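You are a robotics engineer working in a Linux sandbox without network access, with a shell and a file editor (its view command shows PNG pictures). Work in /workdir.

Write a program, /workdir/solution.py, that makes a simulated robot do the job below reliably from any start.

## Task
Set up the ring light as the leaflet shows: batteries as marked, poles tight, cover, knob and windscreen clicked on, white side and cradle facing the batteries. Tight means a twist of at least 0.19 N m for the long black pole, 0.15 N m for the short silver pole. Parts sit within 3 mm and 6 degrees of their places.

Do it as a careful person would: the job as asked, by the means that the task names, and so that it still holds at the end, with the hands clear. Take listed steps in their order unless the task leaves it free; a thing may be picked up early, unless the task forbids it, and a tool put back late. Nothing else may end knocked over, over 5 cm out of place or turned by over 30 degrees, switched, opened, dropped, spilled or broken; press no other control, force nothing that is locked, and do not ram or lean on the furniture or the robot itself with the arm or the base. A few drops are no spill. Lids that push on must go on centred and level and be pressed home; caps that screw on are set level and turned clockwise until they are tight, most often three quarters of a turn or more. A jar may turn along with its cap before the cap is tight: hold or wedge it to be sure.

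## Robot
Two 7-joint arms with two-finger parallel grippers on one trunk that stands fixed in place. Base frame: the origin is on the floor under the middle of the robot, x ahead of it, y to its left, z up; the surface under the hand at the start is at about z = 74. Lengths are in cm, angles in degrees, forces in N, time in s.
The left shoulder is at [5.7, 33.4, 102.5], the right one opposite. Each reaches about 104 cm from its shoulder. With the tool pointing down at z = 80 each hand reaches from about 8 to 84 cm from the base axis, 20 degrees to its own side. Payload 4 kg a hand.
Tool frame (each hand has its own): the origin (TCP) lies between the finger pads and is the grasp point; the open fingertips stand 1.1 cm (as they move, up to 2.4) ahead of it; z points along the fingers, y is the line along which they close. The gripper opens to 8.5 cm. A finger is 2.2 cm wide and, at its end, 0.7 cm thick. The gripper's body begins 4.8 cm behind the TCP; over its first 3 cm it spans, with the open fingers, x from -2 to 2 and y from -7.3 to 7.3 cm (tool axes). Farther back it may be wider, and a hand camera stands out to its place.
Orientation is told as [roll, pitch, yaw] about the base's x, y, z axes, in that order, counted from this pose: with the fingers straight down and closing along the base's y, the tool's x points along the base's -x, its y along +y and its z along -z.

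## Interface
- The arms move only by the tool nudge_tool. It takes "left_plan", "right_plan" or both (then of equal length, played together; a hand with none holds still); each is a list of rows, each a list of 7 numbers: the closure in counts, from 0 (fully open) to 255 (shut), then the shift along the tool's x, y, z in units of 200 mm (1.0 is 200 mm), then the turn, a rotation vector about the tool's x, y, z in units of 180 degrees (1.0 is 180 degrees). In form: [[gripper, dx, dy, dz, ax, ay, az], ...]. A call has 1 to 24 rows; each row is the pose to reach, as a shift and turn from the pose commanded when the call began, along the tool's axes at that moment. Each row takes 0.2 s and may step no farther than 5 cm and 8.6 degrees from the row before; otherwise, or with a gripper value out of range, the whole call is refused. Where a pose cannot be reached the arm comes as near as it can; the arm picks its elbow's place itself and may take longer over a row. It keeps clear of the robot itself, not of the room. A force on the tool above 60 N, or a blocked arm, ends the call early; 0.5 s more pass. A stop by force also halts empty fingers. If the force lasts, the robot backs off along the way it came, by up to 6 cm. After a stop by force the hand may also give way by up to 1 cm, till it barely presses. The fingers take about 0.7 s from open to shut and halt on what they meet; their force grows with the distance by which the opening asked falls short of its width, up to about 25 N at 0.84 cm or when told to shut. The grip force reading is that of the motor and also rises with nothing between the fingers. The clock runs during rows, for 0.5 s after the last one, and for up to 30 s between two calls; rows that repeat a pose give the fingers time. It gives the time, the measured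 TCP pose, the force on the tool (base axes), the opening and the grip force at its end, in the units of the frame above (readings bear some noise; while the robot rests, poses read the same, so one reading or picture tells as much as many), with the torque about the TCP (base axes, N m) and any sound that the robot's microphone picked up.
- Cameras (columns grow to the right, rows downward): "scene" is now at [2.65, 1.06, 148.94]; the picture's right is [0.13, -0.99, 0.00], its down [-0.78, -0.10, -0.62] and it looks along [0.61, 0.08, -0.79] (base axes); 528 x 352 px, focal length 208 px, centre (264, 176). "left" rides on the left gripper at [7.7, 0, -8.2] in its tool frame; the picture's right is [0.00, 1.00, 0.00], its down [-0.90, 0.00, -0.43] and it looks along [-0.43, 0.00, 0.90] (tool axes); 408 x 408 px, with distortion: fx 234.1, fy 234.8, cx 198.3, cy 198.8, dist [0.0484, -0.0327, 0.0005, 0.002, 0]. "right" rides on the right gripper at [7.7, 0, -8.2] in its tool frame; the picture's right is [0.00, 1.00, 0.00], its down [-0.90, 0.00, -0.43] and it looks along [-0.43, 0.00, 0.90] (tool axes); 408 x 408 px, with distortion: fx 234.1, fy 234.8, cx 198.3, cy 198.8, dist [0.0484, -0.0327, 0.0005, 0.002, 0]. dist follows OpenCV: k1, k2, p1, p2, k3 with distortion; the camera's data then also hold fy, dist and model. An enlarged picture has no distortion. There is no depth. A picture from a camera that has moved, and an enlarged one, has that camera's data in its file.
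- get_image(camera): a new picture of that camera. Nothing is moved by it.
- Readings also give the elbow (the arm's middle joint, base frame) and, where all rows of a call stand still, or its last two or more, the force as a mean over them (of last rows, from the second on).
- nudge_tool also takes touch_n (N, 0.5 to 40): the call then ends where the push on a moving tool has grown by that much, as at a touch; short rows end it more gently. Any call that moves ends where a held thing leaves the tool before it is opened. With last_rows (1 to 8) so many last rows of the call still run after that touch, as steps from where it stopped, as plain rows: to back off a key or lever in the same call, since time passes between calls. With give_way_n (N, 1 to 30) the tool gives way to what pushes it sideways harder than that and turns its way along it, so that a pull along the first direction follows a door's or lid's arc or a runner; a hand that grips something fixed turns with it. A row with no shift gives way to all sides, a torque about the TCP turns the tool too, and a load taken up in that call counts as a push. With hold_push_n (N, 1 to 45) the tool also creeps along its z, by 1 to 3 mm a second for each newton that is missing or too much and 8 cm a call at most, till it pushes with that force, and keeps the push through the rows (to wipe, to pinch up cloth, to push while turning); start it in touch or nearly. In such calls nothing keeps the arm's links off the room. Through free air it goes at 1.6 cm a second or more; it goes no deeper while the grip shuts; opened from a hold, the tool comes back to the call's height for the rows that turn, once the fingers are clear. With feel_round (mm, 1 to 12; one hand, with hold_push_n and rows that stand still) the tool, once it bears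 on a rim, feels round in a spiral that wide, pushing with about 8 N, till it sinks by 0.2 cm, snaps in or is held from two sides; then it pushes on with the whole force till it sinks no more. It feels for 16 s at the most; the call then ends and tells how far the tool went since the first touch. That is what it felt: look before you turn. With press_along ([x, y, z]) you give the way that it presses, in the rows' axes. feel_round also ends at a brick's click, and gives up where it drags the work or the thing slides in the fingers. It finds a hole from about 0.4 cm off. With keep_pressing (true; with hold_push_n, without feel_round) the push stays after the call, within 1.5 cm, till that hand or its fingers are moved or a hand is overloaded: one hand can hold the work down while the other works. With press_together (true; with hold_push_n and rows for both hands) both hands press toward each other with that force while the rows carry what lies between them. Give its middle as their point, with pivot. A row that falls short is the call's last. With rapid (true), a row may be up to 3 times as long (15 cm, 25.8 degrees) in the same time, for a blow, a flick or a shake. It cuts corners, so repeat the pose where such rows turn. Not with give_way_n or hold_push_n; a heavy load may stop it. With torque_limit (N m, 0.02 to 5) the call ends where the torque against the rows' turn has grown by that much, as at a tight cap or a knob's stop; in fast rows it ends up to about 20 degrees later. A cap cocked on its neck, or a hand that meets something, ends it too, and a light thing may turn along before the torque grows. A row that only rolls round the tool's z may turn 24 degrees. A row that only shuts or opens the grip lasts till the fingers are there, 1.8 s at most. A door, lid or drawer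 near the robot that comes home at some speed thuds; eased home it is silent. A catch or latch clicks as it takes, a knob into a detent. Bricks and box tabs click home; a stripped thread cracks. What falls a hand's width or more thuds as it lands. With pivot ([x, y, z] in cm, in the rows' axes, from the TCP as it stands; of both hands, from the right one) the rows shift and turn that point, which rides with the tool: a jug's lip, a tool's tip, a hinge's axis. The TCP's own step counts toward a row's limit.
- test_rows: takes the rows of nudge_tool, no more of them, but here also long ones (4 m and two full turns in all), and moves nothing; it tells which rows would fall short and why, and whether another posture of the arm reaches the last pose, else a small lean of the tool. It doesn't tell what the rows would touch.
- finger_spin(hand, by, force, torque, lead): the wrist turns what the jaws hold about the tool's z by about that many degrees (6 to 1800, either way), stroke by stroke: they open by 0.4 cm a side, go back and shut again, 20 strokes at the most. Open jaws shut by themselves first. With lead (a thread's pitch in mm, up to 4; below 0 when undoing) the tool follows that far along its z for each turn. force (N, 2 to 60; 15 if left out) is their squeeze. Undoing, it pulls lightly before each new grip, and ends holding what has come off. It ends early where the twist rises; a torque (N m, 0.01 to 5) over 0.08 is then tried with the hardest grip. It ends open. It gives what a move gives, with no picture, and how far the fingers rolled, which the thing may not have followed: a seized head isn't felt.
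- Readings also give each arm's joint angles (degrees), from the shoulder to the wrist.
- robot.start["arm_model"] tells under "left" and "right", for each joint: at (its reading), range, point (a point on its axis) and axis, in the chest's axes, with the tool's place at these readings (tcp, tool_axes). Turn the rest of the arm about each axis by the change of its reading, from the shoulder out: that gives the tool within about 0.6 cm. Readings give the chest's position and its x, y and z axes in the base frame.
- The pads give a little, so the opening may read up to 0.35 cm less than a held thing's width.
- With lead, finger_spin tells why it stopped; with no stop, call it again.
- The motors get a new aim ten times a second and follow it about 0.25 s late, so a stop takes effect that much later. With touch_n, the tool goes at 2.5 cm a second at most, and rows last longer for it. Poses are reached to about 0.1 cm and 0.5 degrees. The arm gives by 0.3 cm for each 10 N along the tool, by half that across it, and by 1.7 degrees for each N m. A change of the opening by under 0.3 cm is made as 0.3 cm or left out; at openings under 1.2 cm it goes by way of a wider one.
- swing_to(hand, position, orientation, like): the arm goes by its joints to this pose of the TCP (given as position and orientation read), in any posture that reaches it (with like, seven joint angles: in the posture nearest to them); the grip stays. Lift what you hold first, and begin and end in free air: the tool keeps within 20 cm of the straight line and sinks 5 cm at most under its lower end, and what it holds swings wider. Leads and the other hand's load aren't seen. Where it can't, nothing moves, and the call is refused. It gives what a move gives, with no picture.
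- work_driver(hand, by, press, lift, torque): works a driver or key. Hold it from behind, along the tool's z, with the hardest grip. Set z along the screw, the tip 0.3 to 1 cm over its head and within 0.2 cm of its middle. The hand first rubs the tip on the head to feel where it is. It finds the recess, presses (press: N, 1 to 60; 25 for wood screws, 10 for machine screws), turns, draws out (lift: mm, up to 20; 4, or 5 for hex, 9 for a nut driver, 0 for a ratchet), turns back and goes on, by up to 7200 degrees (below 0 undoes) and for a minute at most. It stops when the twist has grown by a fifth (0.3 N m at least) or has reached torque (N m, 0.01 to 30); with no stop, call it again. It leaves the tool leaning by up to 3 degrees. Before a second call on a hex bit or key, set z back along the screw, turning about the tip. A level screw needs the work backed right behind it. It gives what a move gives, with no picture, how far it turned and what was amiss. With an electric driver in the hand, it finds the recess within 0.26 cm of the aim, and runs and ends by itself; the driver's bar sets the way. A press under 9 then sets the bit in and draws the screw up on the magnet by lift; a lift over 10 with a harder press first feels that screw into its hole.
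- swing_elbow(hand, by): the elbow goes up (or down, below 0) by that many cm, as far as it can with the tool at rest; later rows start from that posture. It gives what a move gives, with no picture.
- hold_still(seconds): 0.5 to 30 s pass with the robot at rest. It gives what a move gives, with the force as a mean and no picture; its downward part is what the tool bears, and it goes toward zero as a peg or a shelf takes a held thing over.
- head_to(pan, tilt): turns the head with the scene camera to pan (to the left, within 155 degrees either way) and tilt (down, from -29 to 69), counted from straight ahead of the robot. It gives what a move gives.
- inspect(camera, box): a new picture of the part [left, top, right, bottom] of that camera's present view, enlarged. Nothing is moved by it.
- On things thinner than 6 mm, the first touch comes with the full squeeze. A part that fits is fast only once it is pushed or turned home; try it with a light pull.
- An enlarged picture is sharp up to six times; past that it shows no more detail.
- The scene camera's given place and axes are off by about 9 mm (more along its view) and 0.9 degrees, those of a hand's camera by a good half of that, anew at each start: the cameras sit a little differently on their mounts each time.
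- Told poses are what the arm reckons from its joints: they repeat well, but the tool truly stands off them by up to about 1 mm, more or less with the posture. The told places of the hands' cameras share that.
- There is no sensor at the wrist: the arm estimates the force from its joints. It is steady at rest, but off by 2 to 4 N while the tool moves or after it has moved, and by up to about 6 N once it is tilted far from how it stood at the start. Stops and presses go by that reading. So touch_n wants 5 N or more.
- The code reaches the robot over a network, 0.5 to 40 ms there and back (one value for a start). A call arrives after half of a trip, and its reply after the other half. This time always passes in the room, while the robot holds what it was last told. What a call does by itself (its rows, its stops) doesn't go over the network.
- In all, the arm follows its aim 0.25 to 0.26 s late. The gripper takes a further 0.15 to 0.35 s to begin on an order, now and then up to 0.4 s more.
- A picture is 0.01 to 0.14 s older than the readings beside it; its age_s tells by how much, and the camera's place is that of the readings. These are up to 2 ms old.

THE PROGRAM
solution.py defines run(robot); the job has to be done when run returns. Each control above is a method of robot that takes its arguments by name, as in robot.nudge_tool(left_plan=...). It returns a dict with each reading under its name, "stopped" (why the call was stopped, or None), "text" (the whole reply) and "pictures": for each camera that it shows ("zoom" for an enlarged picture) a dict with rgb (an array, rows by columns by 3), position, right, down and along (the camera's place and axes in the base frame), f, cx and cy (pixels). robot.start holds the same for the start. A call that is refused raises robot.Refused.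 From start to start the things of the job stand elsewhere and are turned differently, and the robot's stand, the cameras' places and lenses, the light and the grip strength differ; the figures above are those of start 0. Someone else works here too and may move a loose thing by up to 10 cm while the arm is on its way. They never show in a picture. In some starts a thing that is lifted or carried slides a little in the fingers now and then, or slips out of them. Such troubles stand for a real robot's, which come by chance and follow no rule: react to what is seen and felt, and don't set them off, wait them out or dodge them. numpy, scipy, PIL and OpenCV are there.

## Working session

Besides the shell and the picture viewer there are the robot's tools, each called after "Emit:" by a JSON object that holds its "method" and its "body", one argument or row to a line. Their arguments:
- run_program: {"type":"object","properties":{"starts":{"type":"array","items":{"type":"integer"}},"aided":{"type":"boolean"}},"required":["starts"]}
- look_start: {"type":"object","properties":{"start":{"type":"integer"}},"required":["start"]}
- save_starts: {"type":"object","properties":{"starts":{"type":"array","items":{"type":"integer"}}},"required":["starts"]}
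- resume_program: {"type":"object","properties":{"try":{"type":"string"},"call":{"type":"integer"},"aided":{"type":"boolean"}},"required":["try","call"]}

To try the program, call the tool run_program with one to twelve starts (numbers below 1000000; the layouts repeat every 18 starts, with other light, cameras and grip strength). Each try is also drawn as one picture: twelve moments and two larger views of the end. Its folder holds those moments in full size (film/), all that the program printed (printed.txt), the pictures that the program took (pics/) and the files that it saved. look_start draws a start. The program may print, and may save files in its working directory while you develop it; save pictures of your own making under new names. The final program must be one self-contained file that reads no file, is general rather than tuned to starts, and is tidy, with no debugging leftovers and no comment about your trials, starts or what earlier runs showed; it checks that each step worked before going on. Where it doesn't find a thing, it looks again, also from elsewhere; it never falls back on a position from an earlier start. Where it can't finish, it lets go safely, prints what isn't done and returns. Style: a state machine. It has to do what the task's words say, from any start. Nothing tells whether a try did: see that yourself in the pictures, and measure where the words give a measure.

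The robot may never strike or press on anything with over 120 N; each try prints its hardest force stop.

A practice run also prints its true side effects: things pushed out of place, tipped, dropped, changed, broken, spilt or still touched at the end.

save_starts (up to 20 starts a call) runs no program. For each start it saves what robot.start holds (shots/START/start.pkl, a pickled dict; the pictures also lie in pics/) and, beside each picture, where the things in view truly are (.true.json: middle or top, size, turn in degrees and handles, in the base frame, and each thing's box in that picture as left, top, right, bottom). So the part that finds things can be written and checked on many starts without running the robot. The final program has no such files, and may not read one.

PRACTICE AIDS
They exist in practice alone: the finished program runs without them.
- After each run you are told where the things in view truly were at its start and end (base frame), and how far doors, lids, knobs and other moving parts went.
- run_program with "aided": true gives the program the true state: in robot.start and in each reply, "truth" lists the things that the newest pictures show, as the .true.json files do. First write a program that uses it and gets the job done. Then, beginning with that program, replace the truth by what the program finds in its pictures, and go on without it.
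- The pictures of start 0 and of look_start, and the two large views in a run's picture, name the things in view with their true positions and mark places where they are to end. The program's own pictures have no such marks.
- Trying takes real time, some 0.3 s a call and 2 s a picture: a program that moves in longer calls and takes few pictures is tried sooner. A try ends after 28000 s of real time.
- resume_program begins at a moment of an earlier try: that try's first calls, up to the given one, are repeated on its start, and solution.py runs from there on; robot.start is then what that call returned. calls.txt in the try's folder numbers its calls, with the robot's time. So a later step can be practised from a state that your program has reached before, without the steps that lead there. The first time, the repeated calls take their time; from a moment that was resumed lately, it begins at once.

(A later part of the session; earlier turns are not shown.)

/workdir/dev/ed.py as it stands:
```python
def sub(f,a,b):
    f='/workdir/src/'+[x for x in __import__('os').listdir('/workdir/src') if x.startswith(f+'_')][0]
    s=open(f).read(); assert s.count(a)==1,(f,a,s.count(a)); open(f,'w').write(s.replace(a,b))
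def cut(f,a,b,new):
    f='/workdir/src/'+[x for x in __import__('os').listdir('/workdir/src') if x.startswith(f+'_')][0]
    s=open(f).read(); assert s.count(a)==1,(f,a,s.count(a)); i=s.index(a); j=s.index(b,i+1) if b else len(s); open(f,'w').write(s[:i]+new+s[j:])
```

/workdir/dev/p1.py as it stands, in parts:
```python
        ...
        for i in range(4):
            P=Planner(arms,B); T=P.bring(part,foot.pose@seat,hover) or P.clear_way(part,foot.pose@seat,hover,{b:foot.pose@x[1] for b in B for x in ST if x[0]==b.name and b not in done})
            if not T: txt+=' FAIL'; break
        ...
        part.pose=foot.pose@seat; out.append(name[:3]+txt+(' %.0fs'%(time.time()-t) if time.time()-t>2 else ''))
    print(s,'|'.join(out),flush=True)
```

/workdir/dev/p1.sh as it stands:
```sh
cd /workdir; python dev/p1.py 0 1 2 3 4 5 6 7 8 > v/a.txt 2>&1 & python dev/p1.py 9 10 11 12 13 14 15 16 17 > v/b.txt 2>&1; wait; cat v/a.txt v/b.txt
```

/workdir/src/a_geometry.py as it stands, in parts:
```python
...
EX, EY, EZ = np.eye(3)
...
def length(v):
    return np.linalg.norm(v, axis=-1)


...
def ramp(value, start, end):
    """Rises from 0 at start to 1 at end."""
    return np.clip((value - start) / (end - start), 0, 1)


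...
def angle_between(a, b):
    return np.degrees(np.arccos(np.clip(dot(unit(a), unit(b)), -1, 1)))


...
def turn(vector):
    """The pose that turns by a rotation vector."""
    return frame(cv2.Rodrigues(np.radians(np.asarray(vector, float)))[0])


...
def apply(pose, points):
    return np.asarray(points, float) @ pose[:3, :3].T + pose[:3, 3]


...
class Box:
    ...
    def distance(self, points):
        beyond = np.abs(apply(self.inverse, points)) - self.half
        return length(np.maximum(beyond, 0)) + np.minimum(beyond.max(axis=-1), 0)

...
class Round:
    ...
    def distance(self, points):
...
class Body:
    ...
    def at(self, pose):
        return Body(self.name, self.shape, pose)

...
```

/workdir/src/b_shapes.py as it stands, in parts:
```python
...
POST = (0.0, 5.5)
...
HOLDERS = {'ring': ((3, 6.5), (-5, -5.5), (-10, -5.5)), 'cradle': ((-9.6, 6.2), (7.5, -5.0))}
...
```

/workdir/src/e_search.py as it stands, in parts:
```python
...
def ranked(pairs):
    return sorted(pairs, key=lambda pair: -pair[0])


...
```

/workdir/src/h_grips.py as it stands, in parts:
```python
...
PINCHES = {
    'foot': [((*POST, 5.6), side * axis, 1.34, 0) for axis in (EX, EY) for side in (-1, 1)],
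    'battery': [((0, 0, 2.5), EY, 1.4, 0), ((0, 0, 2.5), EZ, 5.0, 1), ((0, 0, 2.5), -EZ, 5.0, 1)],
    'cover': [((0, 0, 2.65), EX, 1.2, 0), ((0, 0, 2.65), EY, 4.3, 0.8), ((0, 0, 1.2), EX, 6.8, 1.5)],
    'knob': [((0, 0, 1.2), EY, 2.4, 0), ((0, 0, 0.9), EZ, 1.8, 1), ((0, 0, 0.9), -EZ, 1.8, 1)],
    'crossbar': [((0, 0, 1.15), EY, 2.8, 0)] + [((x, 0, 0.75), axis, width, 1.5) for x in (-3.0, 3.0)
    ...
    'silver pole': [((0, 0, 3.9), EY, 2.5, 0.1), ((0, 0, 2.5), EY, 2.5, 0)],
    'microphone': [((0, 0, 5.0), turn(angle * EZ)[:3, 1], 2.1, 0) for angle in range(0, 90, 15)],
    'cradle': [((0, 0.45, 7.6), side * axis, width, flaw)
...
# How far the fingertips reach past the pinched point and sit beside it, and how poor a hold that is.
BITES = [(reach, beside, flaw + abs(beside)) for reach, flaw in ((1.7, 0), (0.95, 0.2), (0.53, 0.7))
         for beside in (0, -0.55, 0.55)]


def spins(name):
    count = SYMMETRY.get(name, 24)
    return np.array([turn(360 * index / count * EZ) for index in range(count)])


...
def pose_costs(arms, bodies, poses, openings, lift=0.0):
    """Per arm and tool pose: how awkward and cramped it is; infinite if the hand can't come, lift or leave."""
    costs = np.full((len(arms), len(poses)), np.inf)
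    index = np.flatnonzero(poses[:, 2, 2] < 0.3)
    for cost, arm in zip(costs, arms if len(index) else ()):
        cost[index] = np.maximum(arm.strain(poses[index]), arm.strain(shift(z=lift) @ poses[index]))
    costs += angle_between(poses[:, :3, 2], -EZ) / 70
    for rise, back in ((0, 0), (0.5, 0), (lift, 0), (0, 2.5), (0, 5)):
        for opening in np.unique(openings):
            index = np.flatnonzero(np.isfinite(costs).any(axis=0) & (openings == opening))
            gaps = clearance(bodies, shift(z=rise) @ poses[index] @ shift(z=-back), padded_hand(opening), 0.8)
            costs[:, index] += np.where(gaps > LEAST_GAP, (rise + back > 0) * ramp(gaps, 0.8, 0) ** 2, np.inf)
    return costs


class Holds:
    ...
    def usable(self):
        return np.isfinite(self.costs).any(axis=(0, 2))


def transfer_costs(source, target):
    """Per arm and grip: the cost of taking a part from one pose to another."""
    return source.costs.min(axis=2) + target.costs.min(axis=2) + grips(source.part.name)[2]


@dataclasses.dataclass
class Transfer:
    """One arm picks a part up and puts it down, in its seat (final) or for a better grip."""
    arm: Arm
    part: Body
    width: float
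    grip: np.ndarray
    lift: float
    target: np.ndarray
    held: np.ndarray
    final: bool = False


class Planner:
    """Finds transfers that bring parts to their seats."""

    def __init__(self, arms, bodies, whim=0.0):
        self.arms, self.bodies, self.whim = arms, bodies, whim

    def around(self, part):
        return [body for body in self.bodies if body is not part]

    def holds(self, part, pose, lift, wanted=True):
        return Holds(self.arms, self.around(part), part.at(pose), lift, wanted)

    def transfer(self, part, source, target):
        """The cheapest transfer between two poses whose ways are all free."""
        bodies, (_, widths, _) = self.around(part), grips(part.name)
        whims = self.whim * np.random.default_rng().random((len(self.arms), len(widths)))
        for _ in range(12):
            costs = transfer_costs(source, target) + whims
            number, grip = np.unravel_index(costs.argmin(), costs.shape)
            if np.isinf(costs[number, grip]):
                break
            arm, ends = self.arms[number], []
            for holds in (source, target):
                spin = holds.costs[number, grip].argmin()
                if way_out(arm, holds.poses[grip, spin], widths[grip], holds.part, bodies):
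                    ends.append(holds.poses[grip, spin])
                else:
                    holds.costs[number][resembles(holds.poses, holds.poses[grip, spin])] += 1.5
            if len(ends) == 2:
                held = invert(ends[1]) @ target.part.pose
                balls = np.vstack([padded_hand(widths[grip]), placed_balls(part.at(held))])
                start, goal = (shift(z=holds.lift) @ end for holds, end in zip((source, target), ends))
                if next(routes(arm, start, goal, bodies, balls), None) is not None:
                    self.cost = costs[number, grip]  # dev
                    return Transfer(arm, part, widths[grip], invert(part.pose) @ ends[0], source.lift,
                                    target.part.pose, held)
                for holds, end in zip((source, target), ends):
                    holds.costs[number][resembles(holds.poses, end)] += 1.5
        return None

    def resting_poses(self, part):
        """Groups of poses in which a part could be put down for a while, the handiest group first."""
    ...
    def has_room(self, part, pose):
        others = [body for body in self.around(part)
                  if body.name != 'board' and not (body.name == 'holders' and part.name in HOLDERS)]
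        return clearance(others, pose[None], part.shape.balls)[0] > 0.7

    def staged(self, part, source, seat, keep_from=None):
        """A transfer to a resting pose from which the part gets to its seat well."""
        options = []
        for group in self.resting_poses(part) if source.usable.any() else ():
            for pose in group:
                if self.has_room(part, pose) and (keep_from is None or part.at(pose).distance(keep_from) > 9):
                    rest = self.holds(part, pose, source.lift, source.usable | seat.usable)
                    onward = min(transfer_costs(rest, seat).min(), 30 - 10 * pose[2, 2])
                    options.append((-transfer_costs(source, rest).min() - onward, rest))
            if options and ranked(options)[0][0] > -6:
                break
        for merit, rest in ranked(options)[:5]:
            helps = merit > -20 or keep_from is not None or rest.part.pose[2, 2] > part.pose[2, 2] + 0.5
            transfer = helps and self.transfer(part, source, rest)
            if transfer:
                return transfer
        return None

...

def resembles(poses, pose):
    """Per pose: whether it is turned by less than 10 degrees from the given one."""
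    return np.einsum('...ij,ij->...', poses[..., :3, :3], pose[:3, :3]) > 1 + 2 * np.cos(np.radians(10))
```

```bash
cd /workdir && python - <<'E'
exec(open('dev/ed.py').read())
sub('h',"""    'battery': [((0, 0, 2.5), EY, 1.4, 0), ((0, 0, 2.5), EZ, 5.0, 1), ((0, 0, 2.5), -EZ, 5.0, 1)],""",
"""    'battery': [((0, 0, 2.5), EY, 1.4, 0), ((0, 0, 1.0), EY, 1.4, 1.2), ((0, 0, 4.0), EY, 1.4, 1.2),
                ((0, 0, 2.5), EZ, 5.0, 1), ((0, 0, 2.5), -EZ, 5.0, 1)],""")
sub('h',"""    'microphone': [((0, 0, 5.0), turn(angle * EZ)[:3, 1], 2.1, 0) for angle in range(0, 90, 15)],""",
"""    'microphone': [((0, 0, z), turn(angle * EZ)[:3, 1], 2.1, 0) for z in (3.6, 5.2) for angle in range(0, 90, 15)],""")
sub('h',"""BITES = [(reach, beside, flaw + abs(beside)) for""","BITES = [(reach, beside, flaw + 2 * beside ** 2) for")
sub('h',"(0, -0.55, 0.55)]","(0, -0.5, 0.5, -0.8, 0.8)]")
sub('h',"""    costs += angle_between(poses[:, :3, 2], -EZ) / 70
""","""    tilt = angle_between(poses[:, :3, 2], -EZ)
    costs += tilt / 70 + 4 * ramp(tilt, 62, 105)
""")
cut('h','@dataclasses.dataclass\nclass Transfer','    def around(','''@dataclasses.dataclass
class Transfer:
    """One arm picks a part up and puts it down, in its seat (final) or somewhere on the way there."""
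    arm: Arm
    part: Body
    width: float
    grip: np.ndarray  # the tool's pose in the axes of the part as it lies
    lift: float
    target: np.ndarray
    held: np.ndarray  # the part's pose in the tool's axes, spun as it is to be put down
    cost: float
    final: bool = False


def cheapest(*transfers):
    return min(filter(None, transfers), key=lambda transfer: transfer.cost, default=None)


class Planner:
    """Finds transfers that bring parts to their seats; whim is noise on the costs, to vary a retry."""

    def __init__(self, arms, bodies, whim=0.0):
        self.arms, self.bodies, self.whim = arms, bodies, whim

''')
sub('h','''                    self.cost = costs[number, grip]  # dev
''','')
sub('h','''target.part.pose, held)''','target.part.pose, held, costs[number, grip])')
cut('h','    def staged(','def resembles','''    def staged(self, part, source, onward):
        """A transfer to the resting pose for which its own cost and the onward cost add up to the least."""
        options = []
        for group in self.resting_poses(part) if source.usable.any() else ():
            for pose in (pose for pose in group if self.has_room(part, pose)):
                later = onward(pose) + REGRIP_COST
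                if np.isfinite(later):
                    rest = self.holds(part, pose, source.lift, source.usable)
                    options.append((-transfer_costs(source, rest).min() - later, rest, later))
            if options and -ranked(options)[0][0] < source.costs.min() + REGRIP_COST + 4.5:
                break
        for _, rest, later in ranked(options)[:5]:
            transfer = self.transfer(part, source, rest)
            if transfer:
                return dataclasses.replace(transfer, cost=transfer.cost + later)
        return None

    def source(self, part):
        return self.holds(part, part.pose, 2.8 if part.name in HOLDERS else 1.8)

    def bring(self, part, goal, hover):
        """The next transfer on a part's way to its seat."""
        source, seat = self.source(part), self.holds(part, goal, hover)

        def onward(pose):
            righting = 20 if pose[2, 2] > part.pose[2, 2] + 0.5 else np.inf
            return min(transfer_costs(self.holds(part, pose, source.lift, seat.usable), seat).min(), righting)

        direct = self.transfer(part, source, seat)
        direct = direct and dataclasses.replace(direct, final=True)
        if not seat.usable.any() or direct and direct.cost < source.costs.min() + seat.costs.min() + 4:
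            return direct
        return cheapest(direct, self.staged(part, source, onward))

    def set_aside(self, part, place):
        """A transfer that takes a part well away from a place and from the foot."""
        foot = next(body for body in self.bodies if body.name == 'foot')

        def onward(pose):
            if length((part.at(pose).centre - place)[:2]) < length((part.centre - place)[:2]) + 5:
                return np.inf
            return 3 * ramp(part.at(pose).distance(apply(foot.pose, (*POST, 12))), 22, 10) + 1 - pose[2, 2]

        return self.staged(part, self.source(part), onward)

    def next_transfer(self, part, goal, hover, loose):
        """The part's next transfer, or that of another loose part that is in its way or would be shut in by it."""
        best, seated = self.bring(part, goal, hover), part.at(goal)
        others = [other for other in loose if other is not part]
        for place in (part.centre, seated.centre):
            for _, other in ranked((-other.distance(place), other) for other in others)[:2]:
                if (not best or best.cost > 7) and other.distance(place) < 16:
                    freed = Planner(self.arms, self.around(other)).bring(part, goal, hover)
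                    aside = freed and self.set_aside(other, place)
                    best = cheapest(best, aside and dataclasses.replace(aside, cost=aside.cost + freed.cost))
        for other in others if best and best.final else ():
            if seated.distance(other.centre) < 8:
                later = Planner(self.arms, [*self.around(part), seated]).source(other).costs.min()
                if later > self.source(other).costs.min() + 2:
                    return self.set_aside(other, seated.centre) or best
        return best


''')
sub('h','def spins(name)','''REGRIP_COST = 2.5


def spins(name)''')
s=open('src/h_grips.py').read().replace("0.8)]\n\n\nREGRIP","0.8)]\nREGRIP"); open('src/h_grips.py','w').write(s)
s=open('dev/p1.py').read()
i=s.index("T=P.bring("); j=s.index("\n",i)
s=s[:i]+"T=P.next_transfer(part,foot.pose@seat,hover,[b for b in B if b.name in PINCHES and b is not foot and b not in done])"+s[j:]
s=s.replace("P.cost","T.cost").replace(">2 else",">4 else").replace("print(s,'|'.join(out)","print(s,'|'.join(o for o in out if o.count('/')!=1 or float(o.split('/')[1][:3])>2.4)")
open('dev/p1.py','w').write(s)
E
bash dev/p1.sh
```

```text
0 bat L0>0/6.6 L0>1/0.9 13s|bat L30>30/3.2 6s|sil (ring) R0>0/8.1 R15>15/5.5 L45>45/2.2 11s|rin R15>15/2.8
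1 bat L41>30/4.3 6s|bat L30>30/5.0 5s
2 kno R1>0/5.5 R45>45/2.3|bla R15>15/7.2 L30>60/2.3 14s
3 bat R0>1/6.3 R1>1/1.3 12s
4 sil (ring) R0>0/8.8 R15>15/5.8 L30>60/2.0 13s|mic R45>45/2.7
5 bat L0>0/5.8 L0>1/1.1 11s|win (ring) R0>0/7.9 R15>90/6.9 11s
6 bat L30>30/5.0 5s|sil (ring) R0>0/8.8 R15>21/6.1 L45>45/2.2 9s|win L30>30/2.7|rin R0>0/4.2 L45>45/1.5
7 bat L1>0/5.5 R0>1/1.0 12s|mic L26>21/8.7 L45>45/2.4 25s
8 bat L0>1/4.5 5s|bat FAIL 18s|mic (ring) R14>15/10.0 R15>15/6.3 R45>45/2.5 10s
9 bat L0>0/3.1|bla (ring) R0>0/4.9 R0>0/0.1 5s|sil R45>45/2.6|win (ring) R0>0/2.8 L0>0/0.2
10 bat R29>30/8.2 L0>1/1.6 41s|bla (ring) R0>0/10.7 R15>15/6.1 R30>60/2.3 12s|sil (ring) R0>0/2.6 L0>0/0.0 5s
11 bat L1>0/2.7|bat L0>0/2.6|sil (ring) R30>30/5.5 R15>15/0.5|mic R15>15/8.3 L45>45/2.3 12s|rin R0>0/4.8 R30>30/1.0
12 bat L19>30/2.5 5s|kno L45>45/4.9 5s|win L21>15/5.8 R30>60/2.1
13 sil R15>15/2.5|rin L60>60/2.9
14 
15 sil R60>60/3.3
16 mic (ring) R0>0/9.3 R15>15/6.1 L45>45/2.4 18s|win FAIL 43s|rin R0>0/4.4 R45>45/1.8
17 bat L14>14/5.9 R1>1/1.1 11s|kno R45>45/2.5|bla (ring) R0>0/9.6 R15>21/6.2 L45>45/2.2 31s|sil R15>15/5.5 L45>45/2.2 4s|cra L30>30/2.7
```

```bash
cd /workdir && ls && wc -l src/*.py && cat src/a_geometry.py
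```

```text
dev
pics
runs
shots
solution.py
src
start0
v
  327 src/a_geometry.py
  116 src/b_shapes.py
  153 src/c_arm.py
  251 src/d_view.py
  208 src/e_search.py
  123 src/g_motion.py
  252 src/h_grips.py
 1430 total
"""Assembles the desk ring light shown on the leaflet.

Lengths are in cm, angles in degrees, poses are 4 x 4 matrices in the base frame.
The parts are found by fitting their shapes to the edges in the hand cameras' pictures;
a state machine then takes the leaflet's steps in order and checks each of them.
"""
import dataclasses
import functools
import itertools

import cv2
import numpy as np
from scipy.spatial.transform import Rotation

# ----------------------------------------------------------------------------- geometry

EX, EY, EZ = np.eye(3)
CORNERS = np.array(list(itertools.product((-1, 1), repeat=3)))


def unit(v):
    v = np.asarray(v, float)
    return v / np.maximum(np.linalg.norm(v, axis=-1, keepdims=True), 1e-12)


def length(v):
    return np.linalg.norm(v, axis=-1)


def dot(a, b):
    return np.einsum('...i,...i->...', a, b)


def wrap(angle):
    return (angle + 180) % 360 - 180


def ramp(value, start, end):
    """Rises from 0 at start to 1 at end."""
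    return np.clip((value - start) / (end - start), 0, 1)


def heading(v):
    return np.degrees(np.arctan2(v[1], v[0]))


def angle_between(a, b):
    return np.degrees(np.arccos(np.clip(dot(unit(a), unit(b)), -1, 1)))


def frame(axes=None, origin=(0, 0, 0)):
    pose = np.eye(4)
    if axes is not None:
        pose[:3, :3] = axes
    pose[:3, 3] = origin
    return pose


def shift(x=0.0, y=0.0, z=0.0):
    return frame(origin=(x, y, z))


def turn(vector):
    """The pose that turns by a rotation vector."""
    return frame(cv2.Rodrigues(np.radians(np.asarray(vector, float)))[0])


def nudge(change):
    """The pose that shifts by the first three values and turns by the last three."""
    return shift(*change[:3]) @ turn(change[3:])


def turn_of(pose):
    return Rotation.from_matrix(pose[:3, :3]).as_rotvec(degrees=True)


def invert(pose):
    return frame(pose[:3, :3].T, -pose[:3, :3].T @ pose[:3, 3])


def apply(pose, points):
    return np.asarray(points, float) @ pose[:3, :3].T + pose[:3, 3]


def turned_about(pose, point, vector):
    return shift(*point) @ turn(vector) @ shift(*-np.asarray(point)) @ pose


def frame_along(z, x_hint, origin=(0, 0, 0)):
    """The pose with the given z axis whose x axis is nearest to x_hint."""
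    z = unit(z)
    y = unit(np.cross(z, np.asarray(x_hint) + (1e-7, 2e-7, 3e-7)))
    return frame(np.column_stack([np.cross(y, z), y, z]), origin)


def line(start, goal, most_shift, most_turn):
    """Evenly spaced poses on the straight way to goal, without the start."""
    way, rotation = goal[:3, 3] - start[:3, 3], turn_of(invert(start) @ goal)
    count = int(max(length(way) / most_shift, length(rotation) / most_turn)) + 1
    return np.array([shift(*share * way) @ start @ turn(share * rotation)
                     for share in np.arange(1, count + 1) / count])


def spread(half, step, most=16):
    """Evenly spaced values within -half..half."""
    count = int(np.clip(round(2 * half / step + 0.013), 1, most))
    return half * ((np.arange(count) + 0.5) * 2 / count - 1)


def thinned(count, most):
    """At most so many evenly spaced indices."""
    return np.unique(np.linspace(0, count - 1, most).round().astype(int))


def edge_rows(points, tangent, face_a, face_b, radius):
    """Edge samples: point, tangent, the normals of the two faces and the edge's rounding."""
    points = np.atleast_2d(points)
    columns = [np.broadcast_to(v, points.shape) for v in (points, tangent, face_a, face_b)]
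    return np.hstack(columns + [np.full((len(points), 1), radius)])


def slab_span(origins, rays, half):
    """The range of ray parameters within -half..half, for each coordinate."""
    rays = np.where(np.abs(rays) < 1e-9, 1e-9, rays)
    a, b = (-half - origins) / rays, (half - origins) / rays
    return np.minimum(a, b), np.maximum(a, b)


class Box:
    """A block that is part of a shape, 'quiet' if its edges don't show; a 'hole' or 'print' has no height."""

    def __init__(self, size, z, colour, at=(0, 0), fillet=0.0, kind='edge'):
        self.half = np.array([size[0], size[1], z[1] - z[0]]) / 2
        self.pose = shift(*at, (z[0] + z[1]) / 2)
        self.inverse = invert(self.pose)
        self.colour, self.fillet, self.kind = colour, fillet, kind

    def edges(self):
        inner, rows, flat = self.half - self.fillet, [np.zeros((0, 13))], self.half[2] == 0
        for along in () if self.kind == 'quiet' else (0, 1) if flat else (0, 1, 2):
            i, j = sorted({0, 1, 2} - {along})
            for a, b in itertools.product((-1, 1), (1,) if flat else (-1, 1)):
                tangent, face_a, face_b = np.eye(3)[along], a * np.eye(3)[i], b * np.eye(3)[j]
                points = np.outer(spread(inner[along], 0.4), tangent) + inner * (face_a + face_b)
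                rows.append(edge_rows(points, tangent, face_a, face_b, self.fillet))
        return np.vstack(rows)

    def flanks(self):
        return np.zeros((0, 13))

    def pieces(self):
        """Sets of points whose convex hulls make up the solid."""
        return [CORNERS * self.half]

    def core(self):
        return np.array(list(itertools.product(*[spread(half, 3.0, 4) for half in self.half])))

    def distance(self, points):
        beyond = np.abs(apply(self.inverse, points)) - self.half
        return length(np.maximum(beyond, 0)) + np.minimum(beyond.max(axis=-1), 0)

    def hides(self, points, eye, margin):
        origins = apply(self.inverse, points)
        half = np.maximum(self.half + margin - 0.35 * self.fillet, 1e-3)
        near, far = slab_span(origins, apply(self.inverse, eye) - origins, half)
        return np.maximum(near.max(axis=-1), 0) < np.minimum(far.min(axis=-1), 1)


class Round:
    """A cylinder, cone or tube that is part of a shape; one of no height is the mouth of a hole."""

    def __init__(self, radius, z, colour, at=(0, 0), fillet=(0.0, 0.0), pose=None, bore=0.0,
                 rims=(True, True)):
        self.radii = np.broadcast_to(radius, 2).astype(float)
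        self.half = np.array([self.radii.max(), self.radii.max(), (z[1] - z[0]) / 2])
        self.pose = (frame() if pose is None else pose) @ shift(*at, (z[0] + z[1]) / 2)
        self.inverse = invert(self.pose)
        self.colour, self.fillet, self.bore, self.rims = colour, fillet, bore, rims
        self.kind = 'mouth' if z[0] == z[1] else 'edge'

    def edges(self):
        angles = np.pi * spread(1.0, 0.35 / (np.pi * self.radii.max()), 40)
        outward = np.column_stack([np.cos(angles), np.sin(angles), 0 * angles])
        tangent, rows = np.cross(EZ, outward), [np.zeros((0, 13))]
        for side, radius, fillet, shown in zip((-1, 1), self.radii, self.fillet, self.rims):
            if shown:
                points = outward * (radius - fillet) + side * (self.half[2] - fillet) * EZ
                rows.append(edge_rows(points, tangent, outward, side * EZ, fillet))
            if shown and self.bore:
                points = outward * (self.bore + fillet) + side * (self.half[2] - fillet) * EZ
                rows.append(edge_rows(points, tangent, -outward, side * EZ, fillet))
        return np.vstack(rows)

    def flanks(self):
        """Samples on the axis; the outline lies one radius to either side of them."""
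        half = self.half[2] - sum(self.fillet) / 2
        if self.bore or half < 0.15 or abs(self.radii[0] - self.radii[1]) > 0.3 * half:
            return np.zeros((0, 13))
        z = spread(half, 0.35) + (self.fillet[0] - self.fillet[1]) / 2
        rows = np.vstack([edge_rows(np.outer(z, EZ), side * EZ, 0 * EZ, 0 * EZ, 0.0) for side in (-1, 1)])
        rows[:, 12] = np.tile(np.interp(z, [-self.half[2], self.half[2]], self.radii), 2)
        return rows

    def pieces(self):
        angles = np.linspace(0, 2 * np.pi, 17)
        circle = np.column_stack([np.cos(angles), np.sin(angles), 0 * angles])
        if not self.bore:
            return [np.vstack([radius * circle + z * EZ for radius, z
                               in np.linspace((self.radii[0], -self.half[2]), (self.radii[1], self.half[2]), 5)])]
        rims = np.array([radius * circle + side * self.half[2] * EZ
                         for radius in (self.bore, self.half[0]) for side in (-1, 1)])
        return [rims[:, index:index + 2].reshape(-1, 3) for index in range(16)]

    def core(self):
        if not self.bore:
            return np.outer(spread(self.half[2], 1.5), EZ)
        angles = np.pi * spread(1.0, 0.25)
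        return (self.bore + self.half[0]) / 2 * np.column_stack([np.cos(angles), np.sin(angles), 0 * angles])

    def distance(self, points):
        local = apply(self.inverse, points)
        radial = length(local[..., :2])
        out = radial - self.half[0]
        if self.bore:
            out = np.maximum(out, self.bore - radial)
        up = np.abs(local[..., 2]) - self.half[2]
        return np.hypot(np.maximum(out, 0), np.maximum(up, 0)) + np.minimum(np.maximum(out, up), 0)

    def hides(self, points, eye, margin):
        origins = apply(self.inverse, points)
        rays = apply(self.inverse, eye) - origins
        margin -= 0.35 * max(self.fillet)
        near, far = slab_span(origins[..., 2], rays[..., 2], max(self.half[2] + margin, 1e-3))
        near, far = np.maximum(near, 0), np.minimum(far, 1)
        speed = dot(rays[..., :2], rays[..., :2]) + 1e-12
        middle = -dot(origins[..., :2], rays[..., :2]) / speed
        nearest = dot(origins[..., :2], origins[..., :2]) - middle ** 2 * speed

        def reach(radius):
            return np.sqrt(np.maximum(radius ** 2 - nearest, 0) / speed)

        outer = reach(self.radii.min() + margin)
        near, far = np.maximum(near, middle - outer), np.minimum(far, middle + outer)
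        if not self.bore:
            return near < far
        inner = reach(self.bore - margin)
        return (near < far) & ((near < middle - inner) | (far > middle + inner))


class Shape:
    """A rigid thing made of solids, with samples of the edges that a camera may see."""

    def __init__(self, *solids):
        self.all_solids = solids
        self.solids = [solid for solid in solids if solid.half[2] > 0]
        rows, colours, kinds = [], [], []
        for solid in solids:
            for part, kind in ((solid.edges(), solid.kind), (solid.flanks(), 'flank')):
                vectors = part[:, :12].reshape(-1, 4, 3) @ solid.pose[:3, :3].T
                vectors[:, 0] += solid.pose[:3, 3]
                rows.append(np.hstack([vectors.reshape(-1, 12), part[:, 12:]]))
                colours += [solid.colour] * len(part)
                kinds += [kind] * len(part)
        rows = np.vstack(rows)
        bare = self.distance(rows[:, :3]) > -rows[:, 12] - 0.03
        self.rows, self.colours, self.kinds = rows[bare], np.array(colours)[bare], np.array(kinds)[bare]
        balls = self.rows[self.distance(self.rows[:, :3]) < 0.05 - self.rows[:, 12]][:, [0, 1, 2, 12]]
        self.balls = balls[thinned(len(balls), 160)]
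        corners = np.vstack([apply(solid.pose, CORNERS * solid.half) for solid in solids])
        self.low, self.high = corners.min(axis=0), corners.max(axis=0)
        self.centre, self.radius = (self.low + self.high) / 2, length(self.high - self.low) / 2

    def distance(self, points):
        return np.min([solid.distance(points) for solid in self.solids], axis=0)

    def hides(self, points, eye, margin):
        return np.any([solid.hides(points, eye, margin) for solid in self.solids], axis=0)

    def edge_points(self, eye):
        """For all samples: the point seen from eye, its outward normal, and how it shows."""
        point, tangent, face_a, face_b = (self.rows[:, i:i + 3] for i in (0, 3, 6, 9))
        sight = unit(eye - point)
        a, b = dot(face_a, sight), dot(face_b, sight)
        flank, edge = self.kinds == 'flank', self.kinds == 'edge'
        normal = unit(np.cross(tangent, sight))
        outward = np.where(edge[:, None], face_a + face_b, face_a)
        normal[dot(normal, outward) < 0] *= -1
        crease = edge & (a > 0) & (b > 0)
        offset = np.where(crease[:, None], unit(outward), normal)
        crease &= (self.rows[:, 12] < 0.09) & (np.minimum(a, b) > 0.15)
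        outline = edge & (a * b < 0) | flank | np.isin(self.kinds, ('print', 'mouth')) & (b > 0.2)
        crease |= (self.kinds == 'hole') & (b > 0.2)
        side_on = np.abs(dot(tangent, sight)) < 0.95
        return point + self.rows[:, 12:] * offset, normal, outline & side_on, crease & side_on

    def visible_edges(self, eye):
        """The samples seen from eye: index, point, normal, and whether on the outline."""
        point, normal, outline, crease = self.edge_points(eye)
        index = np.flatnonzero(outline | crease)
        index = index[~self.hides(point[index], eye, -0.02)]
        return index, point[index], normal[index], outline[index]


class Body:
    """A shape at a pose."""

    def __init__(self, name, shape, pose=None):
        self.name, self.shape, self.pose = name, shape, pose

    @property
    def centre(self):
        return apply(self.pose, self.shape.centre)

    def at(self, pose):
        return Body(self.name, self.shape, pose)

    def distance(self, points):
        return self.shape.distance(apply(invert(self.pose), points))

    def hides(self, points, eye, margin=0.1):
        rays = points - eye
        share = np.clip(dot(self.centre - eye, rays) / dot(rays, rays), 0, 1)
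        hidden = length(eye + share[:, None] * rays - self.centre) < self.shape.radius + margin
        if hidden.any():
            inverse = invert(self.pose)
            hidden[hidden] = self.shape.hides(apply(inverse, points[hidden]), apply(inverse, eye), margin)
        return hidden
```

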